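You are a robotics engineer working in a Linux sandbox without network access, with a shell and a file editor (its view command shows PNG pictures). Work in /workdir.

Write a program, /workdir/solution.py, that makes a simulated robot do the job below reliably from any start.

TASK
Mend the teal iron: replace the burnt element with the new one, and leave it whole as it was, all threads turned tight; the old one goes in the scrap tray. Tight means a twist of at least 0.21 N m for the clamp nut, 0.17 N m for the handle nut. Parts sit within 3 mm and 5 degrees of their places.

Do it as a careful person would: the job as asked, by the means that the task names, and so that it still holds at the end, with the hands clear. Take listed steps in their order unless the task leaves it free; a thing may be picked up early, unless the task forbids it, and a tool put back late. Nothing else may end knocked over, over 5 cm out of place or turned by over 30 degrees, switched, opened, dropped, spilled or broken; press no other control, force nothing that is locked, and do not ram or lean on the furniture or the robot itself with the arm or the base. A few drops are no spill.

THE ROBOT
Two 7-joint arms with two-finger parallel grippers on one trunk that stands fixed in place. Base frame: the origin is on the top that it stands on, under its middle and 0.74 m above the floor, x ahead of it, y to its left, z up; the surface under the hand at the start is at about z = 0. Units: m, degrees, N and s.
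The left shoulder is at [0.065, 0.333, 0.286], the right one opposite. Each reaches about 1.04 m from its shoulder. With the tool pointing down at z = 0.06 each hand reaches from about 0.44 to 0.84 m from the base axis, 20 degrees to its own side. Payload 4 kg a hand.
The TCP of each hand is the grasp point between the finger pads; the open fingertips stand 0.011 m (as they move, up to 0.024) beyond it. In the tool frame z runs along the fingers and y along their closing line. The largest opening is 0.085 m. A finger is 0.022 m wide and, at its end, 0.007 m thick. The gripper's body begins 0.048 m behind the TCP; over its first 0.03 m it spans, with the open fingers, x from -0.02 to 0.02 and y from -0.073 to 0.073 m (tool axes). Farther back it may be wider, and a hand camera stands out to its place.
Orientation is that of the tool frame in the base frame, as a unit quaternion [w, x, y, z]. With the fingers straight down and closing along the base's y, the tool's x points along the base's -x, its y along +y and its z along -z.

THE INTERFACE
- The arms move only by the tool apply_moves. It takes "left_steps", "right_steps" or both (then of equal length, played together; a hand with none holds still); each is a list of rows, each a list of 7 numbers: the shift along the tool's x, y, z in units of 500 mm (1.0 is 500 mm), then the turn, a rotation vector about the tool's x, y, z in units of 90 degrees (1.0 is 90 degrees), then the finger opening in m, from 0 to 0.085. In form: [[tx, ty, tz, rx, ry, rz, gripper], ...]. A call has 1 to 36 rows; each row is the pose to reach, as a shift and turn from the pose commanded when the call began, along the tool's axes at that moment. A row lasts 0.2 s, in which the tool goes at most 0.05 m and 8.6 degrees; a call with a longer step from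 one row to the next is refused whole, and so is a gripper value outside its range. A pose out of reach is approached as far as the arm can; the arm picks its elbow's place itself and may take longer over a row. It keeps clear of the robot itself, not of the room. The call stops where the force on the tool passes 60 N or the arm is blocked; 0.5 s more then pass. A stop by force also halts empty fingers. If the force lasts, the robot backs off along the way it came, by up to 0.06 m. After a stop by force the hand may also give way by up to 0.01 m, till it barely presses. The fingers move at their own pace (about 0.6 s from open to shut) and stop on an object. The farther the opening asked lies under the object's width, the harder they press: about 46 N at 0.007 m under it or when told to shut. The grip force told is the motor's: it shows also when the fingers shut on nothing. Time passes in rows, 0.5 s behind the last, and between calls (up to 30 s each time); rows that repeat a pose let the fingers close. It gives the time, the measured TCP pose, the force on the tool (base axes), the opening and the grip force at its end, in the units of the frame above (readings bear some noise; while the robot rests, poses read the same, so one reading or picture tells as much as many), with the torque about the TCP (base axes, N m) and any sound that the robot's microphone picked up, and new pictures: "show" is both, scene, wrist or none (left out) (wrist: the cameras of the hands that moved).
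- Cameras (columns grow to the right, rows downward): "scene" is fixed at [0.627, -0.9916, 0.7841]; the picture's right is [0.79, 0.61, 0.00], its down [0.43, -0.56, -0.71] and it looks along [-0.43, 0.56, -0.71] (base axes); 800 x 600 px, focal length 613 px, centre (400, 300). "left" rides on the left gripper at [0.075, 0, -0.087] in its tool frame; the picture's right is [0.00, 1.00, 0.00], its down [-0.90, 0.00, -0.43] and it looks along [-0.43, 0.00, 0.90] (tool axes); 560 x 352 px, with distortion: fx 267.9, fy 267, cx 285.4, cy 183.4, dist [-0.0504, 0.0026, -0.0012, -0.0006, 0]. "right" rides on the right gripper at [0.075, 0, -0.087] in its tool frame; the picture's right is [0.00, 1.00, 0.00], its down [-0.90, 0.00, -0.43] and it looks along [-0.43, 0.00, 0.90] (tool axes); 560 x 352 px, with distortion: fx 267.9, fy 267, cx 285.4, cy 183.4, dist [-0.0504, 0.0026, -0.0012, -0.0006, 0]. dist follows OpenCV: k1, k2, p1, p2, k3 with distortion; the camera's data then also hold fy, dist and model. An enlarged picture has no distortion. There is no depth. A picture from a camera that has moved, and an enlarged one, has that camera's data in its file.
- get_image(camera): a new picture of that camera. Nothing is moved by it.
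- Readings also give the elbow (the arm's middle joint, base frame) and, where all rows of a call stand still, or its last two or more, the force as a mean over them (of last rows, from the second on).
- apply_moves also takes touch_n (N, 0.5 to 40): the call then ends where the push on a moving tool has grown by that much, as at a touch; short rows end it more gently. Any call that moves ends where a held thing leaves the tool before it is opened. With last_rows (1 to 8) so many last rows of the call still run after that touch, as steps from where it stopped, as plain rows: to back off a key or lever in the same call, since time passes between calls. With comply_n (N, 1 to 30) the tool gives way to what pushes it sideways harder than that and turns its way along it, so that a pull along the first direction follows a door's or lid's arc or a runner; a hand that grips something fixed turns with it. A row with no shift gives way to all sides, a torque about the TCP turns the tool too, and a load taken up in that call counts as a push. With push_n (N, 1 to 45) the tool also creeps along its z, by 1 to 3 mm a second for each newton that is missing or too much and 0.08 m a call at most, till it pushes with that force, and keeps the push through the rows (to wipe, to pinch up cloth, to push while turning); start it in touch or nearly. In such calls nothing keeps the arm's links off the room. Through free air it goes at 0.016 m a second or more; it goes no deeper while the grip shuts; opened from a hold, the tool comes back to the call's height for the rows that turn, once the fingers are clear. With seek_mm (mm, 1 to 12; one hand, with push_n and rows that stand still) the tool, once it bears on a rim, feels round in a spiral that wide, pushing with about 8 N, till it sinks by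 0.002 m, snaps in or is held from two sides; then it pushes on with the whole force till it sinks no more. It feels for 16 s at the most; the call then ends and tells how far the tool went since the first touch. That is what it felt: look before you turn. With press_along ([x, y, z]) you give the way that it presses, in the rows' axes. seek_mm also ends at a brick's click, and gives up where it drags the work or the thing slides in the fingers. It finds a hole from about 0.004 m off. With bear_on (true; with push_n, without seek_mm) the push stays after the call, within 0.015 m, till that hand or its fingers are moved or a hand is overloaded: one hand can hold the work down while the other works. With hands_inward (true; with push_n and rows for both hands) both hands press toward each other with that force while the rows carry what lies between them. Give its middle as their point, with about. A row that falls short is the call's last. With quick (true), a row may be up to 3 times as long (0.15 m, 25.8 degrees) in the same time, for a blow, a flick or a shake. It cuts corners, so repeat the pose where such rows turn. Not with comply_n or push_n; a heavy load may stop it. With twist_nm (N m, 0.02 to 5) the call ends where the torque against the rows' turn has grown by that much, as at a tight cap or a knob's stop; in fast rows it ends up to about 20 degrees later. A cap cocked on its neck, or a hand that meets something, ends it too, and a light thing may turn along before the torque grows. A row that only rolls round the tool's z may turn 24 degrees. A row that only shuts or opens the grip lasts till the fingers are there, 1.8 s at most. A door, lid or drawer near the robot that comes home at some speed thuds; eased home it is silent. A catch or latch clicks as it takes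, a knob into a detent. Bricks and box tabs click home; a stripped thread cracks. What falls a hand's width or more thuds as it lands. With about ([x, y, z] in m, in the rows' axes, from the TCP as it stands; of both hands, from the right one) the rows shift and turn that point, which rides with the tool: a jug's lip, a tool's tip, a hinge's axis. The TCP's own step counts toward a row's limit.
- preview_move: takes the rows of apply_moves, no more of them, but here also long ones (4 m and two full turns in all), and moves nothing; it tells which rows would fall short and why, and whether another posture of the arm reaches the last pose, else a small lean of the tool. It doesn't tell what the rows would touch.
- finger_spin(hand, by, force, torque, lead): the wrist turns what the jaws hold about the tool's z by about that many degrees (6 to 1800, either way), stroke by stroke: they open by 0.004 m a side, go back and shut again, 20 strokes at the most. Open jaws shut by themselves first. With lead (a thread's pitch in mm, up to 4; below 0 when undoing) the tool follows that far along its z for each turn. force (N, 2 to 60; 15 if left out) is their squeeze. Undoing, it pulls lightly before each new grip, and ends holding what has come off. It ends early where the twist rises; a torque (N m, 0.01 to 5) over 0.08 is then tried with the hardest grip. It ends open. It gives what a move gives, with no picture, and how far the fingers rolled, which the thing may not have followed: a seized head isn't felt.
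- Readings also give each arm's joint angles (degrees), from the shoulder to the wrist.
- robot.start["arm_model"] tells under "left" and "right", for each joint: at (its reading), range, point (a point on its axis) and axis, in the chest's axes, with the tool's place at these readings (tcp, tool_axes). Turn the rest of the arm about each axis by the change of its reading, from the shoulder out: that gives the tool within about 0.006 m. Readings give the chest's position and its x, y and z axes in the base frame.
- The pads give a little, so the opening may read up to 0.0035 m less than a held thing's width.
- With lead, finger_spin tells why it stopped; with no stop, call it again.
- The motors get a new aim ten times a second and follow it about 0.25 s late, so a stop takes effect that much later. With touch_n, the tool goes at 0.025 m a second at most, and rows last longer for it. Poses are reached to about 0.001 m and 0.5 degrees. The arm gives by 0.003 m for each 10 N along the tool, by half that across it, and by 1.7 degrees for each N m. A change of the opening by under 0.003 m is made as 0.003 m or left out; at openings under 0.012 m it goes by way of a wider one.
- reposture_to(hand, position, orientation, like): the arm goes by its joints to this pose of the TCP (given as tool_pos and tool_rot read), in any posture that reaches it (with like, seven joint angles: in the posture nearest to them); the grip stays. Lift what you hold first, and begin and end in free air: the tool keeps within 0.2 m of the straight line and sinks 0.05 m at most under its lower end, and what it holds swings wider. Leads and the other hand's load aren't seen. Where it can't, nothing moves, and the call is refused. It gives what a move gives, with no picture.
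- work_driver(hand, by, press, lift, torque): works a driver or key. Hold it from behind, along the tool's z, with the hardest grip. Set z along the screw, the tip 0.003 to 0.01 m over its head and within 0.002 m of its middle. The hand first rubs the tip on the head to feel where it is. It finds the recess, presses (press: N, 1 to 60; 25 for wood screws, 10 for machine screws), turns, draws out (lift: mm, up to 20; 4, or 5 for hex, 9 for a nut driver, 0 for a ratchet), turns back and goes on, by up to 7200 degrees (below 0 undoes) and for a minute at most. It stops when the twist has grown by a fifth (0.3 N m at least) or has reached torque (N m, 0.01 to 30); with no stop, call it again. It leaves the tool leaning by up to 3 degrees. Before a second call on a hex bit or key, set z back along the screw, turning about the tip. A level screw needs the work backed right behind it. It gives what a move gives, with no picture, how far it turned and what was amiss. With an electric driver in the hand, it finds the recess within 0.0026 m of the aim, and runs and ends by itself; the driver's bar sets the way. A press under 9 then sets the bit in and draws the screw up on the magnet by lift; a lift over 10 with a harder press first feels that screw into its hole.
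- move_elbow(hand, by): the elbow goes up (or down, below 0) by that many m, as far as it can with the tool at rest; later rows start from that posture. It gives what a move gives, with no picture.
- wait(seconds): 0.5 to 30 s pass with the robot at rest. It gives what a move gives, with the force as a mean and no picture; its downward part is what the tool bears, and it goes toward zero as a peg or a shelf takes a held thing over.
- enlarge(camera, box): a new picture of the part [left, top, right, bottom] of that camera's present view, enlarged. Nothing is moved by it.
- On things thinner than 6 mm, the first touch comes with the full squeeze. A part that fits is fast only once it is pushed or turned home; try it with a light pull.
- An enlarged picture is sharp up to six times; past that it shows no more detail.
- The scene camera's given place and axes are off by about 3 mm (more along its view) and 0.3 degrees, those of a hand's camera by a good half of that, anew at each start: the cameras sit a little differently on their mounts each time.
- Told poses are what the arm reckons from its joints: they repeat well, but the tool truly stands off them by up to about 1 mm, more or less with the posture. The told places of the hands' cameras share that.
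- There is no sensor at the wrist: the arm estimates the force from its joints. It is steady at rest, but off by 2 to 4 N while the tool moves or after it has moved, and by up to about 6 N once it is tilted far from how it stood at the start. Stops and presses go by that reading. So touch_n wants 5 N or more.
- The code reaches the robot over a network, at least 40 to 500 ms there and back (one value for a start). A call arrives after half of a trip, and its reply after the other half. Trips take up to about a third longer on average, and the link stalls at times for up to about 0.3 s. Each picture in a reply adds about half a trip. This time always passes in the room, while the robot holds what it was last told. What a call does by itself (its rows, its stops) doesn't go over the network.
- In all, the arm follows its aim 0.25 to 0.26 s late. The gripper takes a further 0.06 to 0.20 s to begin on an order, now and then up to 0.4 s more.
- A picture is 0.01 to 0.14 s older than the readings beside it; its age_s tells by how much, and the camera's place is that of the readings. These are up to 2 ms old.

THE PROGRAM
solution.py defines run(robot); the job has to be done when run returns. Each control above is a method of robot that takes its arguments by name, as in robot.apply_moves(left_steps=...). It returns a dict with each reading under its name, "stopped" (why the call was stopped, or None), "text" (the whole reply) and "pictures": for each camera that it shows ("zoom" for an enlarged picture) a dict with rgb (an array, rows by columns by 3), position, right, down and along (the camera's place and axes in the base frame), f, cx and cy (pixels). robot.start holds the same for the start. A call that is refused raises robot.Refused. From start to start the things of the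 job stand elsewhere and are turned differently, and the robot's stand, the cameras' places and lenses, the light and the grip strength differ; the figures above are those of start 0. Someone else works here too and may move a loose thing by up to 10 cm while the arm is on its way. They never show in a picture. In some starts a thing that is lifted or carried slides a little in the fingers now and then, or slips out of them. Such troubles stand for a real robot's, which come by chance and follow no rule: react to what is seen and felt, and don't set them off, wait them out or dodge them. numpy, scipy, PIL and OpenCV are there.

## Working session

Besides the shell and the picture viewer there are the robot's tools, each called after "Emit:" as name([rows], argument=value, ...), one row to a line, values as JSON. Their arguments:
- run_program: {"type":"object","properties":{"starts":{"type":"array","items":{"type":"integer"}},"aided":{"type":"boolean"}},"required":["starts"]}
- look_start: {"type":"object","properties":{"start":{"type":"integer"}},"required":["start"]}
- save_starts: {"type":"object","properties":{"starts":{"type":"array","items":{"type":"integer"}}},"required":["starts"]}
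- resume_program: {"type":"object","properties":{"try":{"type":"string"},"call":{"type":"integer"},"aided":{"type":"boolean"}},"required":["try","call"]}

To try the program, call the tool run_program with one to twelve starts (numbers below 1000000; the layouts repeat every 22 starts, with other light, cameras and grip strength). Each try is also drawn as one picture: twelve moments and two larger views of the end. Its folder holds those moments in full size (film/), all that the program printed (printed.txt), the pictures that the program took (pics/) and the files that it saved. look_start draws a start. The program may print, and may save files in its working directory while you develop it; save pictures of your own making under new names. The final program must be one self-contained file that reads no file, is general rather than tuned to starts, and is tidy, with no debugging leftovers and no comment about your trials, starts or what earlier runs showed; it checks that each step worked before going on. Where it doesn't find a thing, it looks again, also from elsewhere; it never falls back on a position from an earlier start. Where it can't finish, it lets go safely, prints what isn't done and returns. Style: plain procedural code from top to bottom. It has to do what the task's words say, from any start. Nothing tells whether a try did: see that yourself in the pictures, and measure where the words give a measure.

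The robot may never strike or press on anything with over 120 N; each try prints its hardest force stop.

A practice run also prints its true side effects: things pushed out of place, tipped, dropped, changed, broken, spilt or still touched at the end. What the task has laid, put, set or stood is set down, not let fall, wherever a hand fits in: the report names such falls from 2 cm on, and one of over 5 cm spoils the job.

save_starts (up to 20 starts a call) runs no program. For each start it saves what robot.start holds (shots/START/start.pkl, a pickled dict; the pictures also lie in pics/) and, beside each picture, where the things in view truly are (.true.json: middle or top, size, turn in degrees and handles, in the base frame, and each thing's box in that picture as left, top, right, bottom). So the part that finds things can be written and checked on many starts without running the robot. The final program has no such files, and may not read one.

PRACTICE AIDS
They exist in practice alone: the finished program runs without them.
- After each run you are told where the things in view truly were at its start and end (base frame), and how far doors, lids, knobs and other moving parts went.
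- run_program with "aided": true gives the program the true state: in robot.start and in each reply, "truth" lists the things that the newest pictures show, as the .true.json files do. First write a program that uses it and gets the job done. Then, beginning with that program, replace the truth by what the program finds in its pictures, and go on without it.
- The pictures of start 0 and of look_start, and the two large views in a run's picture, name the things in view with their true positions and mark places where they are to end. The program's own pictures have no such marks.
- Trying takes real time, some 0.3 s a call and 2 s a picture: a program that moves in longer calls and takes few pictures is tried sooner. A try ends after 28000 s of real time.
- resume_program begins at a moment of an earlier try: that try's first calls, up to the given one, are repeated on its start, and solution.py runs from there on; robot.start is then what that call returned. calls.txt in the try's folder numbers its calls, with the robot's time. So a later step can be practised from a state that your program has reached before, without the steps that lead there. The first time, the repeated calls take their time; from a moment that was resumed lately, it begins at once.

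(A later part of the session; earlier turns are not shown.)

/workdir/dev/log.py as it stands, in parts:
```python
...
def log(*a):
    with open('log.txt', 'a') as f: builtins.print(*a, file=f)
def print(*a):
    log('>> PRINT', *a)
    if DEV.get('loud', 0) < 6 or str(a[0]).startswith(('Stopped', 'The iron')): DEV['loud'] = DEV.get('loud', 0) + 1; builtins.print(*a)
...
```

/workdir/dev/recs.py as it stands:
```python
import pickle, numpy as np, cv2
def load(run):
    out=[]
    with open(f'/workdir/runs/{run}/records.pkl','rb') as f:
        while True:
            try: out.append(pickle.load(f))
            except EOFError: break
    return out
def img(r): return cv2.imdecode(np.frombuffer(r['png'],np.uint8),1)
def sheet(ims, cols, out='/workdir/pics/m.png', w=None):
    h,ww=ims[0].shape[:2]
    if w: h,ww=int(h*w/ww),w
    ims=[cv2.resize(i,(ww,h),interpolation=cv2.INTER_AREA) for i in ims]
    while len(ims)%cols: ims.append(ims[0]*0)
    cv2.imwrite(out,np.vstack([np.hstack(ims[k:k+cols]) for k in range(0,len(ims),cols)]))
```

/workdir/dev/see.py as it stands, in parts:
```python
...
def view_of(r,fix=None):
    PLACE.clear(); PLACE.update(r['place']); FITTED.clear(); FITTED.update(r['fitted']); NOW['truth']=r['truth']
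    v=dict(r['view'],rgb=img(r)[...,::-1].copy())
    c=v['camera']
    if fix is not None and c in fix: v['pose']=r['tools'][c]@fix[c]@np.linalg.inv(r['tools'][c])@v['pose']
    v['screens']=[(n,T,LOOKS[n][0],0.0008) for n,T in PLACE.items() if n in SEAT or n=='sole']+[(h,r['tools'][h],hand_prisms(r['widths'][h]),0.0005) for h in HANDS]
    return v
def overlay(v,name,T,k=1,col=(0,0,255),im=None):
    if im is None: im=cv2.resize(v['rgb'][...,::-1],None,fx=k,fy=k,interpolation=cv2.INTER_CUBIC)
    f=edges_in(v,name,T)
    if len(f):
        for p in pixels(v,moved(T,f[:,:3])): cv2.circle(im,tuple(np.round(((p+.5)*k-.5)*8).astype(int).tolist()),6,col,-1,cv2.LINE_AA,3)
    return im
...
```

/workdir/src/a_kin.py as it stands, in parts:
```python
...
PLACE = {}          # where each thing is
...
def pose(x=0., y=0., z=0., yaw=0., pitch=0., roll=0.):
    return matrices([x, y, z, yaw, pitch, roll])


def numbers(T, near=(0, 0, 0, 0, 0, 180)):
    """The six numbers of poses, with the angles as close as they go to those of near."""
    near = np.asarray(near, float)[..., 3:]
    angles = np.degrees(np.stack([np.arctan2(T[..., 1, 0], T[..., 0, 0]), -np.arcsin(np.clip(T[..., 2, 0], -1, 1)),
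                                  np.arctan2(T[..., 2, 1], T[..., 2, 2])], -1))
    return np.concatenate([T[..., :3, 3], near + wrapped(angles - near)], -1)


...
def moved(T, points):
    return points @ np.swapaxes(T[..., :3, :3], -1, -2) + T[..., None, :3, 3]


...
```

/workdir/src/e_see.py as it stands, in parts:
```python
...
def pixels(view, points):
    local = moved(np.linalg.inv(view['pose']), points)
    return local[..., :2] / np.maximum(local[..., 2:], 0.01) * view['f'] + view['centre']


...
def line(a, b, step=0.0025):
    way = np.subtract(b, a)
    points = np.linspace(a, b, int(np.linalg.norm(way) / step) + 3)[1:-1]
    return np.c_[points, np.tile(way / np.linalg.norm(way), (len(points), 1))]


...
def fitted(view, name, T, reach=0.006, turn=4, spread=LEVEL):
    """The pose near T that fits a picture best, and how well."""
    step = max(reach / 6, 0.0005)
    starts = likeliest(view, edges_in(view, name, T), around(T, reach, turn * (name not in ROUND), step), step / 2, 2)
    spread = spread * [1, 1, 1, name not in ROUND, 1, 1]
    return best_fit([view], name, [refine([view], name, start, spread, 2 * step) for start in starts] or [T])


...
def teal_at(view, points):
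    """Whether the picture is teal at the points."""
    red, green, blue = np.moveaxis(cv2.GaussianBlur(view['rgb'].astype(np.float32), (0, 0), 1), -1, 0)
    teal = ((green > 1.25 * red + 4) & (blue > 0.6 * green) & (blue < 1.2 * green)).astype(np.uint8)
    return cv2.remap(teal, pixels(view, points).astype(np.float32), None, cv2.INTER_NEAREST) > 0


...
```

```bash
cd /workdir; cat > dev/tr.sh <<'EOF'
#!/bin/sh
# tr.sh run pattern lines : the steps and sightings after a pattern
grep -A${3:-60} -m${4:-1} "$2" /workdir/runs/$1/log.txt | grep "^@@\|PRINT\|->\|TOUCH\|REFUSED\|## .*attempt" | sed 's/scores \[.*, \([0-9.]*, [0-9.]*\)\]/s[\1]/; s/  */ /g; s/F\[.*q\[/q[/' | cut -c1-${5:-200}
EOF
chmod +x dev/tr.sh; for s in 28 46; do echo == $s; dev/tr.sh 038_start$s "TEST" 85; done
```

```text
== 28
>> PRINT Trying again, as TEST: let fall.
@@ locate handle #44 39s None s[0.58, 0.58] [ 0.1709 -0.762 -0.0061 92.1616 -2.0083 10.6395] moved 71.4 err [-20.7 3.2 -5.6] yaw 0.2 tilt 54
 -> 1.0s {'keys': [[0.147, -0.548, 0.09, 90.576, -24.0, 180.0], [0.029, -0.687, 0.028, 90.576, -24.0, 180.0]], 'cost': -1.007}
## [880] attempt knob
250 [944] l apply6 {'touch_n': 6} p[0.1703, -0.4988, 0.0841] a[-139.6, -55.2, 180.3] q[65, 86, -4, 15, -53, 70, 90] row 6 (left hand): TOUCH 
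@@ sighted knob #45 0s True scores [0.71] [ 0.1483 -0.5418 0.062 90.5759 0. 0. ] moved 1.6 err [-0.7 1.2 -0. ] yaw 0.0 tilt 0
@@ check_hold knob #45 0s False scores [] [ 0.0288 -0.6811 0.0973 90.5717 -0.0818 -0.0391] moved 187.0 err [0.7 1.9 0.3] yaw 0.0 tilt 0
265 [991] r apply10 {'touch_n': 6} p[0.0284, -0.6872, 0.0278] a[90.6, -23.9, 180.0] q[-67, 54, 43, 100, -31, 65, -145] row 8 (right hand): TOUCH 
@@ sighted knob #46 0s True scores [0.75] [ 0.0274 -0.6814 0. 90.5759 0. 0. ] moved 1.3 err [-0.6 0.6 0. ] yaw 0.0 tilt 0
 -> 1.6s {'keys': [[0.147, -0.541, 0.075, 270.576, 0.0, 180.0], [-0.011, -0.551, 0.059, 270.001, 0.0, 180.0]], 'cost': -1.312}
## [995] attempt hood
@@ sighted hood #47 0s True scores [0.59] [ 0.1492 -0.5402 0.016 89.6677 0. 0. ] moved 3.5 err [-2.8 -0.2 -0. ] yaw -0.3 tilt 0 sole err [-1.7 0.8 -0. ] yaw -0.3 tilt 0
@@ check_hold hood #48 1s False s[0.68, 0.67] [-0.0127 -0.5504 0.1561 89.9479 0. 0. ] moved 214.6 err [-0.7 -0.4 1.1] yaw -0.1 tilt 0
281 [1039] r apply11 {'touch_n': 6} p[-0.0113, -0.5516, 0.0628] a[-90.2, -0.1, 179.9] q[-117, 22, -12, 144, 17, 15, 0] row 7 (right hand): TOUCH 
@@ sighted hood #49 0s True scores [0.81] [-0.0121 -0.5499 0. 89.9278 0. 0. ] moved 1.3 err [-1.1 1.1 -0. ] yaw -0.1 tilt 0
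@@ sighted clamp nut #50 0s True scores [0.76] [ 0.1487 -0.54 0.03 89.6677 0. 0. ] moved 0.6 err [-1.3 1. 0.5] yaw 0.0 tilt 0
== 46
>> PRINT Trying again, as TEST: let fall.
@@ locate handle #43 37s None s[0.67, 0.68] [ 0.0609 -0.1515 0.0001 91.2157 -2.1499 17.8637] moved 40.4 err [-10.2 0.6 -1.4] yaw -0.8 tilt 0
 -> 0.6s {'keys': [[0.199, -0.332, 0.09, -90.35, -24.0, 180.0], [0.32, -0.435, 0.028, -90.35, -24.0, 180.0]], 'cost': -0.841}
## [803] attempt knob
294 [852] r apply6 {'touch_n': 6} p[0.1989, -0.3868, 0.0869] a[-90.4, 44.9, 180.2] q[-65, 38, -2, 133, -23, 52, -6] row 4 (right hand): TOUCH 
@@ sighted knob #44 0s True scores [0.65] [ 0.1988 -0.339 0.062 89.6498 0. 0. ] moved 0.5 err [-0.2 0. -0. ] yaw 0.0 tilt 0
@@ check_hold knob #44 0s False scores [] [ 0.3207 -0.4421 0.0974 89.5867 -0.0766 -0.0047] moved 163.6 err [-0.3 0.9 -0.6] yaw 0.0 tilt 1
310 [886] l apply11 {'touch_n': 6} p[0.3207, -0.4359, 0.0273] a[-90.4, -24.2, 180.0] q[66, 71, -4, 40, -7, 46, 28] row 11 (left hand): TOUCH 
@@ sighted knob #45 0s True scores [0.73] [ 0.3202 -0.4427 0. 89.6498 0. 0. ] moved 0.7 err [-0.8 0.3 -0. ] yaw 0.0 tilt 0
 -> 1.4s {'keys': [[0.199, -0.339, 0.075, -90.35, 0.0, 180.0], [0.339, -0.112, 0.059, -89.806, 0.0, 180.0]], 'cost': -0.832}
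## [890] attempt hood
@@ sighted hood #46 0s True scores [0.5] [ 0.1993 -0.3396 0.016 89.2488 0. 0. ] moved 0.8 err [ 0.4 1.4 -0. ] yaw 0.2 tilt 0 sole err [ 0.5 -0.6 -0. ] yaw 0.2 tilt 0
@@ check_hold hood #47 1s False s[0.61, 0.62] [ 0.3383 -0.1121 0.1461 90.5904 -0.1621 -0.0002] moved 297.3 err [-0.7 0.8 0.1] yaw -0.4 tilt 0
325 [921] l apply11 {'touch_n': 6} p[0.3391, -0.1118, 0.0591] a[-89.8, -0.1, 180.1] q[57, 44, -1, 89, 1, 46, 31] row 9 (left hand): TOUCH 
@@ sighted hood #48 0s True scores [0.8] [ 0.3393 -0.1135 0. 90.6248 0. 0. ] moved 1.7 err [ 0.2 -0.5 -0. ] yaw -0.4 tilt 0
@@ sighted clamp nut #49 0s True scores [0.78] [ 0.1994 -0.3397 0.03 89.2488 0. 0. ] moved 0.1 err [0.4 0.3 0.5] yaw 0.0 tilt 0
```

```bash
cd /workdir/dev; for s in 28 46 18 44 5; do echo == $s; grep "locate handle\|sighted handle\|check_hold handle\|PRINT" ../runs/038_start$s/log.txt | sed 's/scores \[.*, \([0-9.]*, [0-9.]*\)\]/s[\1]/; s/  */ /g' | cut -c1-170 | tail -n +3; done; cat > /tmp/t.py <<'EOF'
exec(open('/workdir/dev/see.py').read())
ims=[]
for s in (28,46,18,44,5):
    R=load(f'038_start{s}'); rs=[r for r in R if r['name']=='handle' and r['kind']=='locate']
    ims+=[img(r) for r in rs[:2]]+[img(rs[-1])]
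sheet(ims,3,w=440)
EOF
python /tmp/t.py
```

```text
== 28
>> PRINT Trying again, as TEST: let fall.
@@ locate handle #44 39s None s[0.58, 0.58] [ 0.1709 -0.762 -0.0061 92.1616 -2.0083 10.6395] moved 71.4 err [-20.7 3.2 -5.6] yaw 0.2 tilt 54
@@ sighted handle #83 0s True scores [0.57] [ 0.1719 -0.766 -0.0061 92.0126 -2.0083 10.6395] moved 4.1 err [-19.7 -0.8 -5.6] yaw 0.0 tilt 54
>> PRINT Trying again, as the fingers did not close on the handle.
@@ locate handle #89 159s None s[0.55, 0.56] [ 0.2378 -0.7617 0.0191 93.3866 2.2927 -76.4178] moved 73.7 err [ 3.6 2. -3.1] yaw 0.4 tilt 58
@@ sighted handle #90 0s False scores [0.26] [ 0.2378 -0.7617 0.0191 93.3866 2.2927 -76.4178] moved 0.0 err [ 3.6 2. -3.1] yaw 0.4 tilt 58
@@ locate handle #93 34s None s[0.59, 0.62] [ 0.2313 -0.7632 0.0296 94.1585 -3.7749 -99.1186] moved 18.4 err [-3.3 -0. -4. ] yaw 1.2 tilt 58
@@ sighted handle #94 0s False scores [0.1] [ 0.2313 -0.7632 0.0296 94.1585 -3.7749 -99.1186] moved 0.0 err [-3.3 -0. -4. ] yaw 1.2 tilt 58
@@ locate handle #97 37s None s[0.6, 0.6] [ 0.2308 -0.7651 0.0362 94.25 -4.9715 -100.1606] moved 8.1 err [-3.7 -1.8 2.1] yaw 1.3 tilt 58
@@ sighted handle #98 0s False scores [0.11] [ 0.2308 -0.7651 0.0362 94.25 -4.9715 -100.1606] moved 0.0 err [-3.7 -1.8 2.1] yaw 1.3 tilt 58
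@@ locate handle #101 35s None s[0.45, 0.49] [ 0.2307 -0.7658 0.0385 93.8166 -3.5448 -100.3571] moved 3.9 err [-3.8 -2.4 4.3] yaw 0.8 tilt 58
>> PRINT Trying again, as the right hand met something on its way down.
@@ locate handle #107 167s None s[0.57, 0.64] [ 0.2323 -0.7595 0.0113 93.0097 -2.4158 -75.0458] moved 29.2 err [ -0.7 2.7 -11.3] yaw -1.0 tilt 63
@@ sighted handle #108 0s False scores [0.25] [ 0.2323 -0.7595 0.0113 93.0097 -2.4158 -75.0458] moved 0.0 err [ -0.7 2.7 -11.3] yaw -1.0 tilt 63
@@ locate handle #114 150s None s[0.57, 0.55] [ 0.2323 -0.7598 0.0116 93.2153 -1.8799 -75.0078] moved 1.0 err [ -0.7 2.4 -10.9] yaw -0.8 tilt 63
@@ check_hold handle #115 1s True s[0.29, 0.44] [ 0.2343 -0.2705 0.0666 90.558 -0.6597 13.6046] moved 498.3 err [-4.9 1.3 -4.2] yaw -0.4 tilt 21
@@ sighted handle #116 0s False scores [0.01] [ 0.2386 -0.2709 0. 90.0007 0. 0. ] moved 0.0 err [72.6 3.1 0. ] yaw -4.0 tilt 180
@@ locate handle #125 286s None s[0.5, 0.55] [ 0.1636 -0.2733 0.058 93.3679 0. -180. ] moved 97.7 err [-2.4 0.7 0. ] yaw -0.6 tilt 180
>> PRINT Stopped, as the handle has no way to the iron. Not done: fit the handle; fit the front nut; fit the rear nut.
== 46
>> PRINT Trying again, as TEST: let fall.
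@@ locate handle #43 37s None s[0.67, 0.68] [ 0.0609 -0.1515 0.0001 91.2157 -2.1499 17.8637] moved 40.4 err [-10.2 0.6 -1.4] yaw -0.8 tilt 0
@@ sighted handle #76 0s True scores [0.62] [ 0.0638 -0.1514 0.0001 91.1727 -2.1499 17.8637] moved 3.0 err [-7.3 0.7 -1.4] yaw -0.8 tilt 0
>> PRINT Trying again, as the fingers did not close on the handle.
@@ locate handle #79 36s None s[0.57, 0.64] [ 0.077 -0.1547 0.0003 91.4569 2.5141 2.5367] moved 14.8 err [-0.7 -0.4 0.3] yaw -0.5 tilt 0
@@ sighted handle #81 0s True scores [0.76] [ 0.0763 -0.1553 0.0003 92.2048 2.5141 2.5367] moved 1.6 err [-1.5 -1. 0.3] yaw 0.2 tilt 0
@@ check_hold handle #82 1s False s[0.63, 0.65] [ 0.2001 -0.3429 0.1549 88.981 0.0801 -0.0819] moved 275.8 err [-0.9 -0.9 -3.1] yaw -0.0 tilt 2
>> PRINT The iron is mended.
== 18
>> PRINT Trying again, as TEST: let fall.
@@ locate handle #35 32s None s[0.65, 0.69] [ 0.3063 -0.1045 0.0145 102.4333 0. 90. ] moved 58.7 err [ 0.6 -0.2 -0.5] yaw 0.4 tilt 90
@@ sighted handle #36 0s True scores [0.51] [ 0.3066 -0.1037 0.0145 102.8265 0. 90. ] moved 1.1 err [ 0.9 0.7 -0.5] yaw 0.8 tilt 90
@@ check_hold handle #37 1s False s[0.64, 0.64] [ 0.3198 -0.0807 0.059 -0.0509 -0.2106 -0.0229] moved 110.6 err [-0.3 1.4 -2. ] yaw -0.1 tilt 1
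@@ sighted handle #38 0s False scores [0.08] [ 0.3197 -0.0818 0. 0.1809 0. 0. ] moved 0.0 err [-6.3 -5.8 10. ] yaw -31.8 tilt 92
@@ locate handle #41 32s None s[0.46, 0.52] [ 0.3105 -0.0512 0.0145 31.7201 0. 90. ] moved 66.2 err [-0.2 0.2 -4.5] yaw -0.3 tilt 92
@@ sighted handle #42 0s True scores [0.4] [ 0.3114 -0.052 0.0145 31.8372 0. 90. ] moved 1.3 err [ 0.7 -0.6 -4.5] yaw -0.2 tilt 92
@@ check_hold handle #43 2s True s[0.34, 0.34] [ 0.32 -0.0819 0.0612 0.2002 -0.1599 0.1252] moved 79.2 err [-0.1 -3.9 0.2] yaw 4.2 tilt 2
@@ sighted handle #44 0s False scores [0.07] [ 0.3197 -0.0818 0. 0.1809 0. 0. ] moved 0.0 err [-22.3 -6.8 14. ] yaw -31.8 tilt 90
@@ locate handle #47 37s None s[0.54, 0.62] [ 0.3264 -0.0517 0.0179 33.1086 3.647 88.2273] moved 64.2 err [ 0.3 -1. 3.8] yaw 1.1 tilt 90
@@ sighted handle #48 0s True scores [0.41] [ 0.3322 -0.0503 0.0179 34.333 3.647 88.2273] moved 6.6 err [6.6 0.8 3.8] yaw 2.3 tilt 90
@@ sighted handle #49 0s True scores [0.4] [ 0.3274 -0.0536 0.0179 34.2932 3.647 88.2273] moved 5.9 err [ 1.7 -2.5 3.8] yaw 2.3 tilt 90
@@ sighted handle #50 0s True scores [0.4] [ 0.3327 -0.0502 0.0179 34.3556 3.647 88.2273] moved 6.4 err [7.1 0.9 3.8] yaw 2.4 tilt 90
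@@ sighted handle #51 0s True scores [0.4] [ 0.3274 -0.0536 0.0179 34.3451 3.647 88.2273] moved 6.3 err [ 1.8 -2.5 3.8] yaw 2.3 tilt 90
@@ sighted handle #52 0s True scores [0.42] [ 0.3324 -0.0504 0.0179 34.2949 3.647 88.2273] moved 5.9 err [6.7 0.7 3.8] yaw 2.3 tilt 90
@@ sighted handle #53 0s True scores [0.4] [ 0.3274 -0.0537 0.0179 34.3369 3.647 88.2273] moved 5.9 err [ 1.8 -2.6 3.8] yaw 2.3 tilt 90
@@ sighted handle #54 0s True scores [0.39] [ 0.3325 -0.0505 0.0179 34.2915 3.647 88.2273] moved 6.0 err [6.9 0.6 3.8] yaw 2.3 tilt 90
@@ sighted handle #55 0s True scores [0.38] [ 0.3325 -0.05 0.0179 34.2312 3.647 88.2273] moved 0.5 err [6.8 1.1 3.8] yaw 2.2 tilt 90
@@ check_hold handle #56 2s True s[0.3, 0.32] [ 0.3198 -0.0818 0.0652 0.1629 -0.2804 -0.3148] moved 83.2 err [-0.4 5.3 1.2] yaw -3.8 tilt 2
@@ sighted handle #57 0s False scores [0.04] [ 0.3197 -0.0818 0. 0.1809 0. 0. ] moved 0.0 err [-11.3 9.2 11. ] yaw -35.8 tilt 93
@@ locate handle #60 39s None s[0.56, 0.66] [ 0.313 -0.0669 0.0202 36.5797 3.3375 94.0724] moved 56.3 err [-0.9 0.8 0.1] yaw 0.6 tilt 93
@@ sighted handle #61 0s True scores [0.53] [ 0.3143 -0.0673 0.0202 36.3048 3.3375 94.0724] moved 1.6 err [0.3 0.3 0.1] yaw 0.3 tilt 93
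@@ check_hold handle #62 1s False s[0.57, 0.63] [ 0.3198 -0.0798 0.0669 0.3434 -0.1583 -0.2742] moved 80.6 err [-0.3 2.3 -1.1] yaw 0.3 tilt 2
@@ sighted handle #63 0s True scores [0.62] [ 0.3197 -0.0814 0. -0.0872 0. 0. ] moved 0.7 err [-0.3 1.6 -0. ] yaw -0.1 tilt 0
>> PRINT Trying again, as the fingers did not close on the knob.
@@ sighted handle #101 0s True scores [0.79] [ 0.3201 -0.0834 0. 0.1035 0. 0. ] moved 2.3 err [ 0.1 -0.4 -0. ] yaw 0.1 tilt 0
@@ check_hold handle #102 1s False s[0.7, 0.7] [ 0.1996 -0.2402 0.1567 89.9322 -0.0807 0.0813] moved 274.1 err [-0.3 -0.2 -1.3] yaw 0.9 tilt 0
>> PRINT The iron is mended.
== 44
>> PRINT Trying again, as TEST: let fall.
@@ locate handle #40 31s None s[0.51, 0.58] [ 0.0303 -0.7602 0.0145 83.4923 0. -90. ] moved 54.0 err [-0.5 2.1 -0.5] yaw -0.5 tilt 90
@@ sighted handle #41 0s True scores [0.56] [ 0.0309 -0.7606 0.0145 84.0775 0. -90. ] moved 1.3 err [ 0.1 1.4 -0.5] yaw 0.1 tilt 90
@@ check_hold handle #42 2s False s[0.56, 0.55] [ 0.0397 -0.7698 0.0637 89.5168 0.1587 -89.9399] moved 52.3 err [0.7 1.5 1.7] yaw -0.5 tilt 90
@@ sighted handle #43 0s True scores [0.6] [ 0.0383 -0.7695 0.0145 89.6904 0. -90. ] moved 0.8 err [-0.7 1.7 -0.5] yaw -0.3 tilt 90
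@@ sighted handle #44 0s True scores [0.5] [ 0.0394 -0.7693 0.0145 89.8459 0. -90. ] moved 1.3 err [ 0.4 1.8 -0.5] yaw -0.2 tilt 90
>> PRINT Trying again, as the right hand met something on its way down.
@@ locate handle #50 160s None s[0.52, 0.54] [ 0.0391 -0.8005 0.0145 89.5888 0. -90. ] moved 31.2 err [-0.9 1.7 -0.5] yaw -0.4 tilt 90
@@ sighted handle #51 0s True scores [0.43] [ 0.0389 -0.8007 0.0145 89.6763 0. -90. ] moved 0.3 err [-1.1 1.5 -0.5] yaw -0.3 tilt 90
@@ check_hold handle #52 1s False s[0.45, 0.48] [ 0.0403 -0.7673 0.0631 89.6572 0.0002 -89.8854] moved 59.0 err [1.3 2.9 1.1] yaw -0.3 tilt 90
@@ sighted handle #53 0s True scores [0.44] [ 0.0388 -0.7689 0.0145 89.6321 0. -90. ] moved 1.5 err [-0.2 1.3 -0.5] yaw -0.4 tilt 90
@@ sighted handle #54 0s True scores [0.51] [ 0.0389 -0.7691 0.0145 89.5953 0. -90. ] moved 0.3 err [-0.1 1.1 -0.5] yaw -0.4 tilt 90
@@ check_hold handle #55 2s False s[0.6, 0.59] [ 0.1788 -0.2894 0.1688 89.4492 0.1248 0.0139] moved 541.1 err [-1.2 1.7 -1.2] yaw 0.4 tilt 0
@@ sighted handle #56 0s True scores [0.43] [ 0.1786 -0.289 0. 89.5709 0. 0. ] moved 2.6 err [-1.4 2. -0. ] yaw 0.6 tilt 0
>> PRINT Trying again, as the hood has slipped out of the fingers.
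>> PRINT Trying again, as the new element has slipped out of the fingers.
@@ sighted handle #108 0s True scores [0.79] [ 0.1796 -0.2903 0. 89.4678 0. 0. ] moved 1.7 err [-0.4 0.7 -0. ] yaw 0.5 tilt 0
@@ check_hold handle #109 1s False s[0.72, 0.72] [ 0.2796 -0.5017 0.0442 89.5997 0.176 -0.0633] moved 238.1 err [-0.4 -0.6 -2.8] yaw -0.4 tilt 0
@@ sighted handle #110 0s True scores [0.79] [ 0.2793 -0.5019 0. 89.4147 0. 0. ] moved 0.9 err [ 0.3 0.1 -0. ] yaw -0.6 tilt 0
@@ sighted handle #112 0s True scores [0.79] [ 0.2781 -0.5011 0. 89.3648 0. 0. ] moved 1.4 err [-0.9 0.9 -0. ] yaw -0.6 tilt 0
@@ check_hold handle #113 2s False s[0.68, 0.7] [ 0.1482 -0.5391 0.1567 89.3617 -0.1621 0.0009] moved 207.3 err [-0.9 0.8 -1.3] yaw 0.4 tilt 0
>> PRINT The iron is mended.
== 5
>> PRINT Trying again, as TEST: let fall.
@@ locate handle #33 31s None s[0.55, 0.48] [ 0.3991 -0.3983 0.0145 133.6766 0. 90. ] moved 48.7 err [-0.9 -0.2 -0.5] yaw 0.7 tilt 90
@@ sighted handle #34 0s True scores [0.46] [ 0.3994 -0.3985 0.0145 133.3608 0. 90. ] moved 0.5 err [-0.5 -0.6 -0.5] yaw 0.4 tilt 90
@@ check_hold handle #35 1s False s[0.64, 0.63] [ 0.1318 -0.1784 0.112 -135.574 0.0722 -0.0279] moved 416.8 err [-1.2 0.6 -0. ] yaw -0.6 tilt 0
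@@ sighted handle #36 0s True scores [0.51] [ 0.1317 -0.1783 0. -135.0339 0. 0. ] moved 2.8 err [-2.3 -0.3 -0. ] yaw -0.0 tilt 0
@@ sighted handle #68 0s True scores [0.72] [ 0.1329 -0.1781 0. -135.1315 0. 0. ] moved 1.2 err [-1.1 -0.1 -0. ] yaw -0.1 tilt 0
@@ check_hold handle #69 1s False s[0.63, 0.64] [ 0.4858 -0.278 0.1554 134.9926 0.0753 -0.2598] moved 427.5 err [-1.3 -0.1 -2.6] yaw -0.0 tilt 0
>> PRINT The iron is mended.
```

View /workdir/pics/m.png

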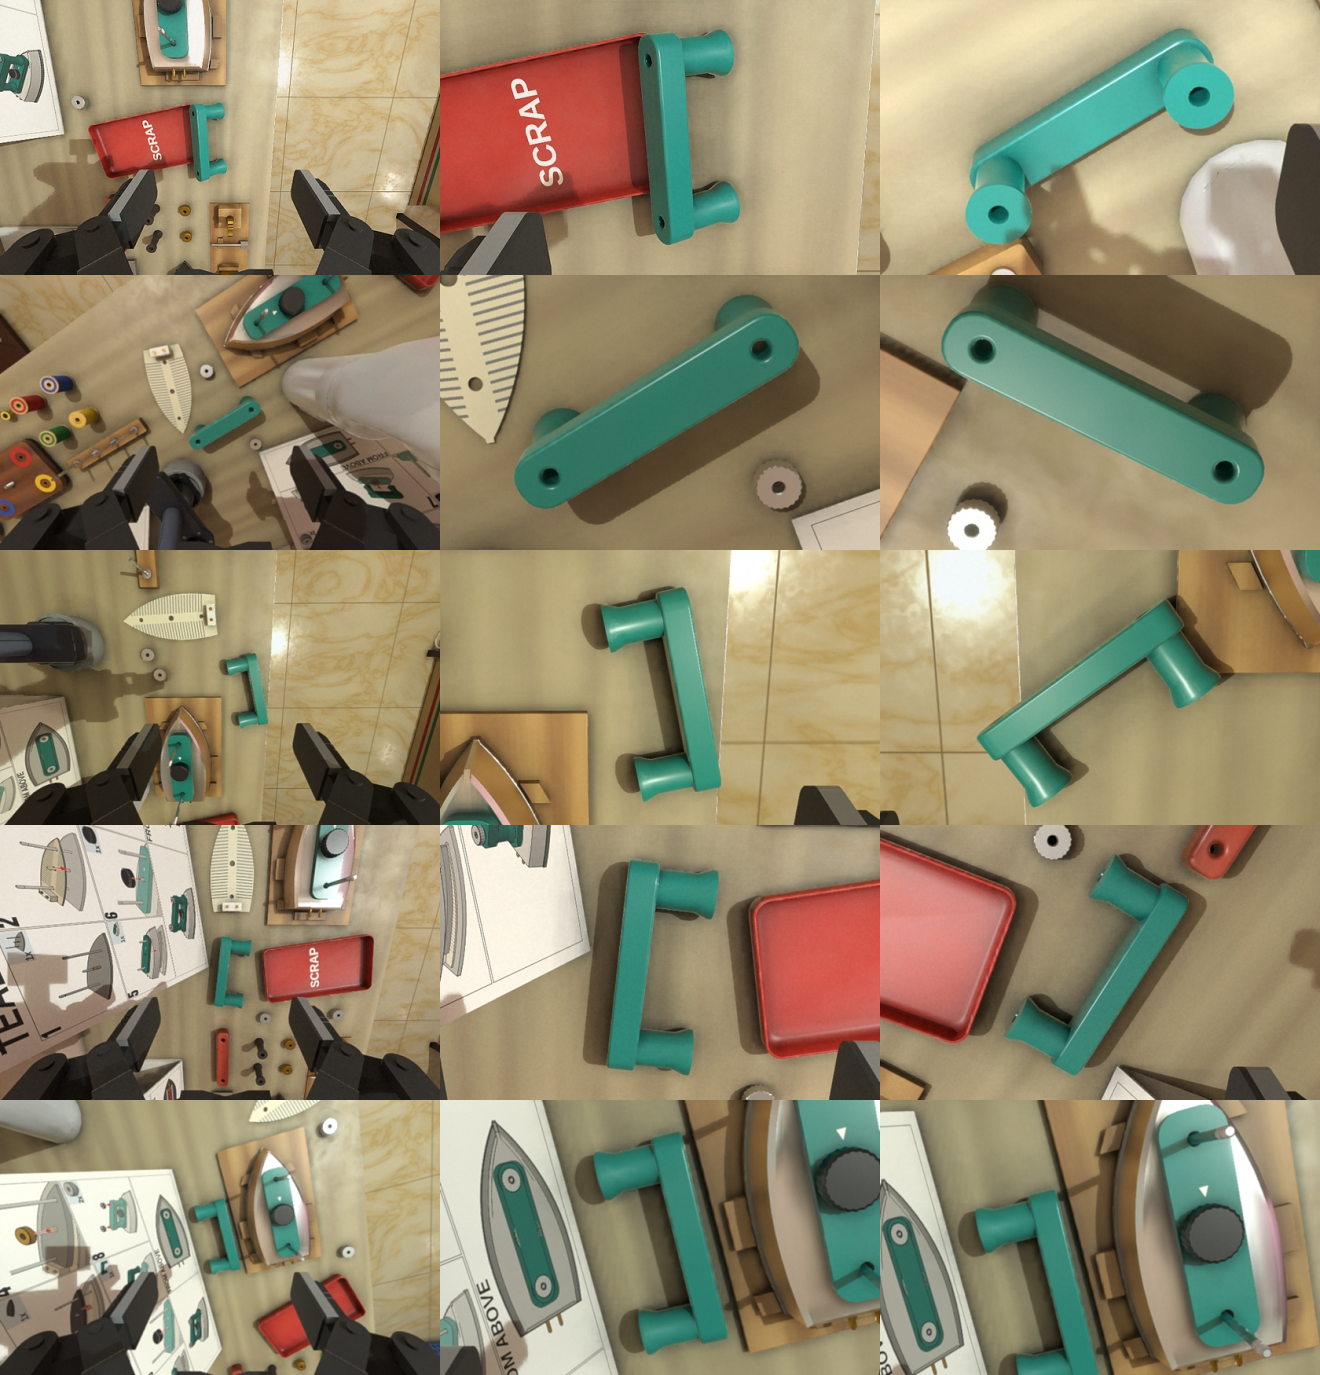

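```bash
cd /workdir; grep -A16 "sighted handle #36" runs/038_start18/log.txt | sed 's/scores \[.*, \([0-9.]*, [0-9.]*\)\]/s[\1]/; s/  */ /g' | cut -c1-190; echo; grep -A7 "check_hold handle #62" runs/038_start18/log.txt | sed 's/scores \[.*, \([0-9.]*, [0-9.]*\)\]/s[\1]/; s/  */ /g' | cut -c1-190;  echo; grep -A8 "sighted handle #44" runs/038_start44/log.txt | sed 's/scores \[.*, \([0-9.]*, [0-9.]*\)\]/s[\1]/; s/  */ /g' | cut -c1-190; cd dev; cat > /tmp/t.py <<'EOF'
exec(open('/workdir/dev/see.py').read())
R=load('038_start18'); ims=[]
for k in (35,36,37,42,60,61):
    r=R[k]; v=view_of(r); ims.append(overlay(v,'handle',PLACE['handle']))
sheet(ims,3,w=440)
EOF
python /tmp/t.py
```

```text
@@ sighted handle #36 0s True scores [0.51] [ 0.3066 -0.1037 0.0145 102.8265 0. 90. ] moved 1.1 err [ 0.9 0.7 -0.5] yaw 0.8 tilt 90
196 [782] l apply1 p[0.319, -0.0422, 0.1699] a[12.7, 30.0, 180.1] F[0.0, 0.1, 1.0] T0.15 w0.0416 q[39, 40, -1, 84, -23, 77, -43] 
197 [789] l apply8 {'touch_n': 6} p[0.3188, -0.0429, 0.0294] a[12.7, 30.0, 180.1] F[0.1, 0.6, 2.2] T0.21 w0.0416 q[38, 53, -2, 88, -25, 61, -36] 
198 [790] l apply1 p[0.319, -0.0426, 0.0292] a[12.7, 30.0, 180.1] F[0.3, 0.7, 1.6] T0.25 w0.0279 q[38, 53, -2, 88, -25, 61, -36] 
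## [790] lift handle
199 [793] l apply3 {'touch_n': 10} p[0.3187, -0.0421, 0.0763] a[12.6, 30.0, 180.2] F[-0.4, 0.3, -0.7] T-0.01 w0.0279 q[38, 48, -2, 88, -24, 66, -38] 
200 [797] l apply16 p[0.377, -0.0668, 0.087] a[-90.2, -60.0, 180.4] F[0.1, 1.5, -1.1] T0.0 w0.0279 q[10, 52, -16, 126, 69, -47, 2] 
@@ check_hold handle #37 1s False s[0.64, 0.64] [ 0.3198 -0.0807 0.059 -0.0509 -0.2106 -0.0229] moved 110.6 err [-0.3 1.4 -2. ] yaw -0.1 tilt 1
202 [799] l apply1 p[0.377, -0.0669, 0.0869] a[-90.3, -59.9, 180.6] F[0.1, 1.2, -0.7] T0.02 w0.0279 q[10, 52, -16, 126, 68, -47, 2] 
## [799] lay_down handle left
203 [802] l apply3 {'touch_n': 6} p[0.3768, -0.0673, 0.0369] a[-90.3, -59.9, 180.6] F[0.3, 0.2, -2.8] T0.06 w0.0279 q[11, 60, -14, 124, 65, -50, 10] 
204 [805] l apply10 {'touch_n': 6} p[0.3768, -0.067, 0.0253] a[-89.6, -60.1, 179.6] F[0.2, 0.2, 0.8] T0.0 w0.0279 q[11, 62, -14, 123, 65, -50, 10] row 9 (left hand): TOUCH 
205 [806] l apply1 p[0.3768, -0.067, 0.0253] a[-89.5, -60.2, 179.4] F[0.0, 0.0, 0.4] T0.01 w0.042 q[11, 62, -14, 123, 66, -50, 10] 
206 [809] l apply9 p[0.3765, -0.043, 0.1704] a[-89.3, -60.0, 179.3] F[0.4, 0.0, -0.7] T-0.07 w0.042 q[4, 38, -19, 127, 83, -45, -17] 
@@ sighted handle #38 0s False scores [0.08] [ 0.3197 -0.0818 0. 0.1809 0. 0. ] moved 0.0 err [-6.3 -5.8 10. ] yaw -31.8 tilt 92
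208 [816] l repos0 {'like': [57.0, 24.0, -0.0, 80.0, -6.0, 67.0, 35.0]} p[0.3195, -0.127, 0.2872] a[-90.3, -10.5, 180.2] F[0.9, -0.3, 0.2] T0.0 w0.042 q[57, 24, 1, 80, -6, 67, 36] 
209 [818] l apply1 p[0.3196, -0.1269, 0.2871] a[-90.3, -10.5, 180.2] F[0.9, -0.3, 0.2] T0.0 w0.0851 q[57, 24, 1, 80, -6, 67, 36] 

@@ check_hold handle #62 1s False s[0.57, 0.63] [ 0.3198 -0.0798 0.0669 0.3434 -0.1583 -0.2742] moved 80.6 err [-0.3 2.3 -1.1] yaw 0.3 tilt 2
276 [1062] l apply1 p[0.3767, -0.0664, 0.0931] a[-89.9, -60.1, 180.3] F[-1.3, 0.8, -0.9] T0.21 w0.0279 q[-9, 62, -45, 126, 57, -24, 22] 
## [1062] lay_down handle left
277 [1065] l apply3 {'touch_n': 6} p[0.3765, -0.0664, 0.037] a[-89.8, -60.0, 180.2] F[0.7, -0.6, 0.1] T0.13 w0.0279 q[-6, 69, -38, 124, 56, -30, 28] 
278 [1068] l apply10 {'touch_n': 6} p[0.3769, -0.0671, 0.0255] a[-89.4, -60.2, 179.7] F[1.1, 0.4, 1.0] T-0.02 w0.0279 q[-6, 70, -38, 123, 57, -30, 29] row 9 (left hand): TOUCH 
279 [1069] l apply1 p[0.3769, -0.0671, 0.0255] a[-89.4, -60.2, 179.7] F[1.1, 0.1, 0.4] T0.01 w0.042 q[-6, 71, -38, 123, 57, -30, 29] 
280 [1072] l apply9 p[0.3776, -0.0425, 0.1702] a[-89.7, -60.0, 179.9] F[-0.8, -0.4, -0.3] T0.08 w0.042 q[-23, 58, -64, 127, 68, -8, 6] 
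@@ sighted handle #63 0s True scores [0.62] [ 0.3197 -0.0814 0. -0.0872 0. 0. ] moved 0.7 err [-0.3 1.6 -0. ] yaw -0.1 tilt 0

@@ sighted handle #44 0s True scores [0.5] [ 0.0394 -0.7693 0.0145 89.8459 0. -90. ] moved 1.3 err [ 0.4 1.8 -0.5] yaw -0.2 tilt 90
259 [864] r apply1 p[0.0156, -0.8262, 0.1704] a[179.8, 23.8, 179.9] F[-0.9, 1.8, -1.9] T-0.16 w0.0416 q[-94, 39, 26, 85, -39, 75, -49] 
260 [869] r apply7 {'touch_n': 6} p[0.0153, -0.8268, 0.0512] a[179.8, 23.8, 179.9] F[-0.4, 0.8, -0.8] T-0.14 w0.0416 q[-96, 49, 22, 90, -45, 62, -39] row 7 (right hand): TOUCH 
261 [870] r apply2 {'touch_n': 6} p[0.0151, -0.8273, 0.0512] a[179.8, 23.7, 180.1] F[-0.6, 1.0, 0.3] T0.02 w0.042 q[-96, 49, 22, 90, -45, 62, -39] row 1 (right hand): TOUCH 
>> PRINT Trying again, as the right hand met something on its way down.
## [870] free_hands
262 [872] r apply7 p[0.0154, -0.8257, 0.1704] a[179.8, 23.7, 180.1] F[0.2, 0.2, -2.4] T-0.02 w0.0416 q[-93, 39, 26, 85, -39, 75, -48] 
263 [876] r repos0 {'like': [-91.0, 19.0, 0.0, 88.0, 11.0, 73.0, -92.0]} p[-0.0064, -0.7692, 0.2874] a[180.0, -10.6, 180.2] F[-1.4, 1.5, -1.9] T0.02 w0.042 q[-89, 19, 4, 88, 10, 73, -91] 
264 [877] r apply1 p[-0.0065, -0.7693, 0.2874] a[180.0, -10.6, 180.2] F[-1.5, 1.5, -1.8] T0.02 w0.0847 q[-89, 19, 4, 88, 10, 73, -91] 
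```

View /workdir/pics/m.png

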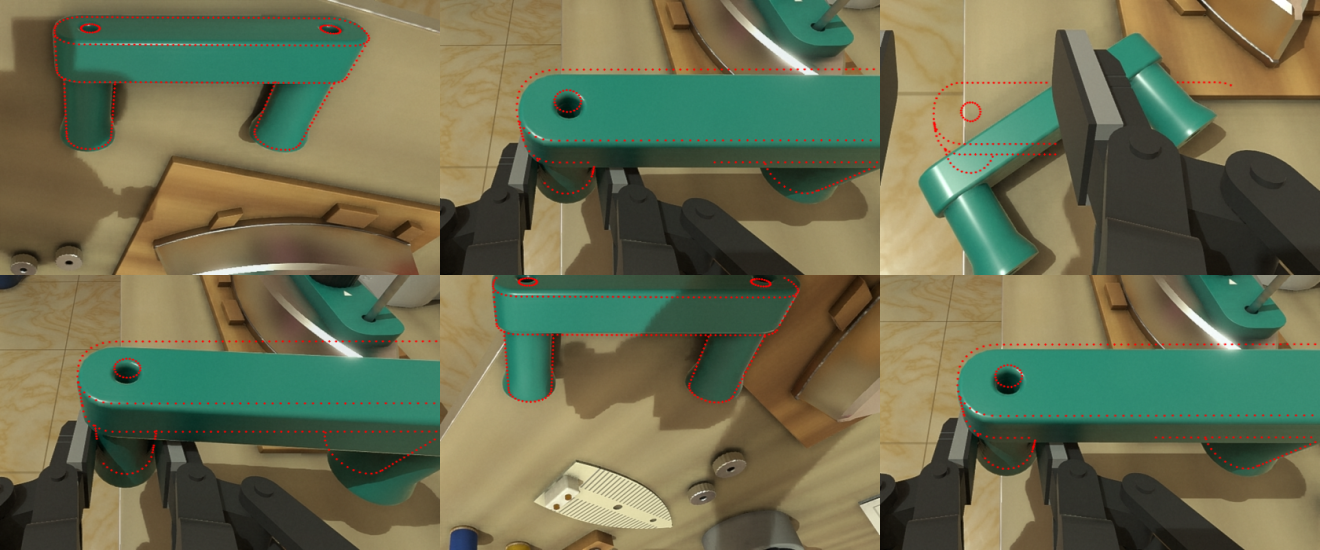

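```bash
cd /workdir/dev; cat > /tmp/t.py <<'EOF'
exec(open('/workdir/dev/see.py').read())
ims=[]
for run,k,T0 in (('038_start18',33,pose(0.3063,-0.1045,0.0145,102.43,0,90)),('038_start44',38,pose(0.0303,-0.7602,0.0145,83.49,0,-90))):
    r=load(run)[k]; v=view_of(r); s,T=fitted(v,'handle',T0); print(r['kind'],s,numbers(T))
    # rectify onto the handle's mid plane
    xs=np.arange(-0.085,0.085,0.00015); zs=np.arange(0.068,-0.01,-0.00015); X,Z=np.meshgrid(xs,zs)
    P=np.stack([X,0*X,Z],-1); at=pixels(v,moved(T,P)).astype(np.float32); im=cv2.remap(v['rgb'][...,::-1].copy(),at,None,cv2.INTER_CUBIC)
    teal=teal_at(v,moved(T,P))
    for z in (0.001,0.003,0.006,0.01,0.015,0.02,0.025,0.03,0.035):
        row=teal[np.argmin(abs(zs-z))]; print(z,[round(1000*row[m].sum()*0.00015/2,1) for m in (xs<0,xs>0)],end='; ')
    print()
    for z in (0,0.04,0.058): cv2.line(im,(0,int((0.068-z)/0.00015)),(len(xs),int((0.068-z)/0.00015)),(0,0,255),1)
    ims.append(im)
sheet(ims,1,w=900)
EOF
python /tmp/t.py
```

```text
locate 0.662954759440833 [  0.31  -0.1    0.01 102.44   0.    90.  ]
0.001 [np.float64(16.8), np.float64(16.0)]; 0.003 [np.float64(17.1), np.float64(16.1)]; 0.006 [np.float64(15.4), np.float64(14.4)]; 0.01 [np.float64(13.6), np.float64(12.7)]; 0.015 [np.float64(12.5), np.float64(12.1)]; 0.02 [np.float64(13.8), np.float64(12.9)]; 0.025 [np.float64(13.7), np.float64(13.2)]; 0.03 [np.float64(13.4), np.float64(13.2)]; 0.035 [np.float64(13.4), np.float64(13.5)]; 
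locate 0.5402456600228526 [  0.03  -0.76   0.01  83.48   0.   270.  ]
0.001 [np.float64(17.0), np.float64(15.9)]; 0.003 [np.float64(16.6), np.float64(15.6)]; 0.006 [np.float64(15.4), np.float64(14.2)]; 0.01 [np.float64(13.8), np.float64(13.0)]; 0.015 [np.float64(13.5), np.float64(12.4)]; 0.02 [np.float64(13.5), np.float64(12.7)]; 0.025 [np.float64(13.5), np.float64(12.7)]; 0.03 [np.float64(13.5), np.float64(12.7)]; 0.035 [np.float64(13.5), np.float64(12.7)]; 
```

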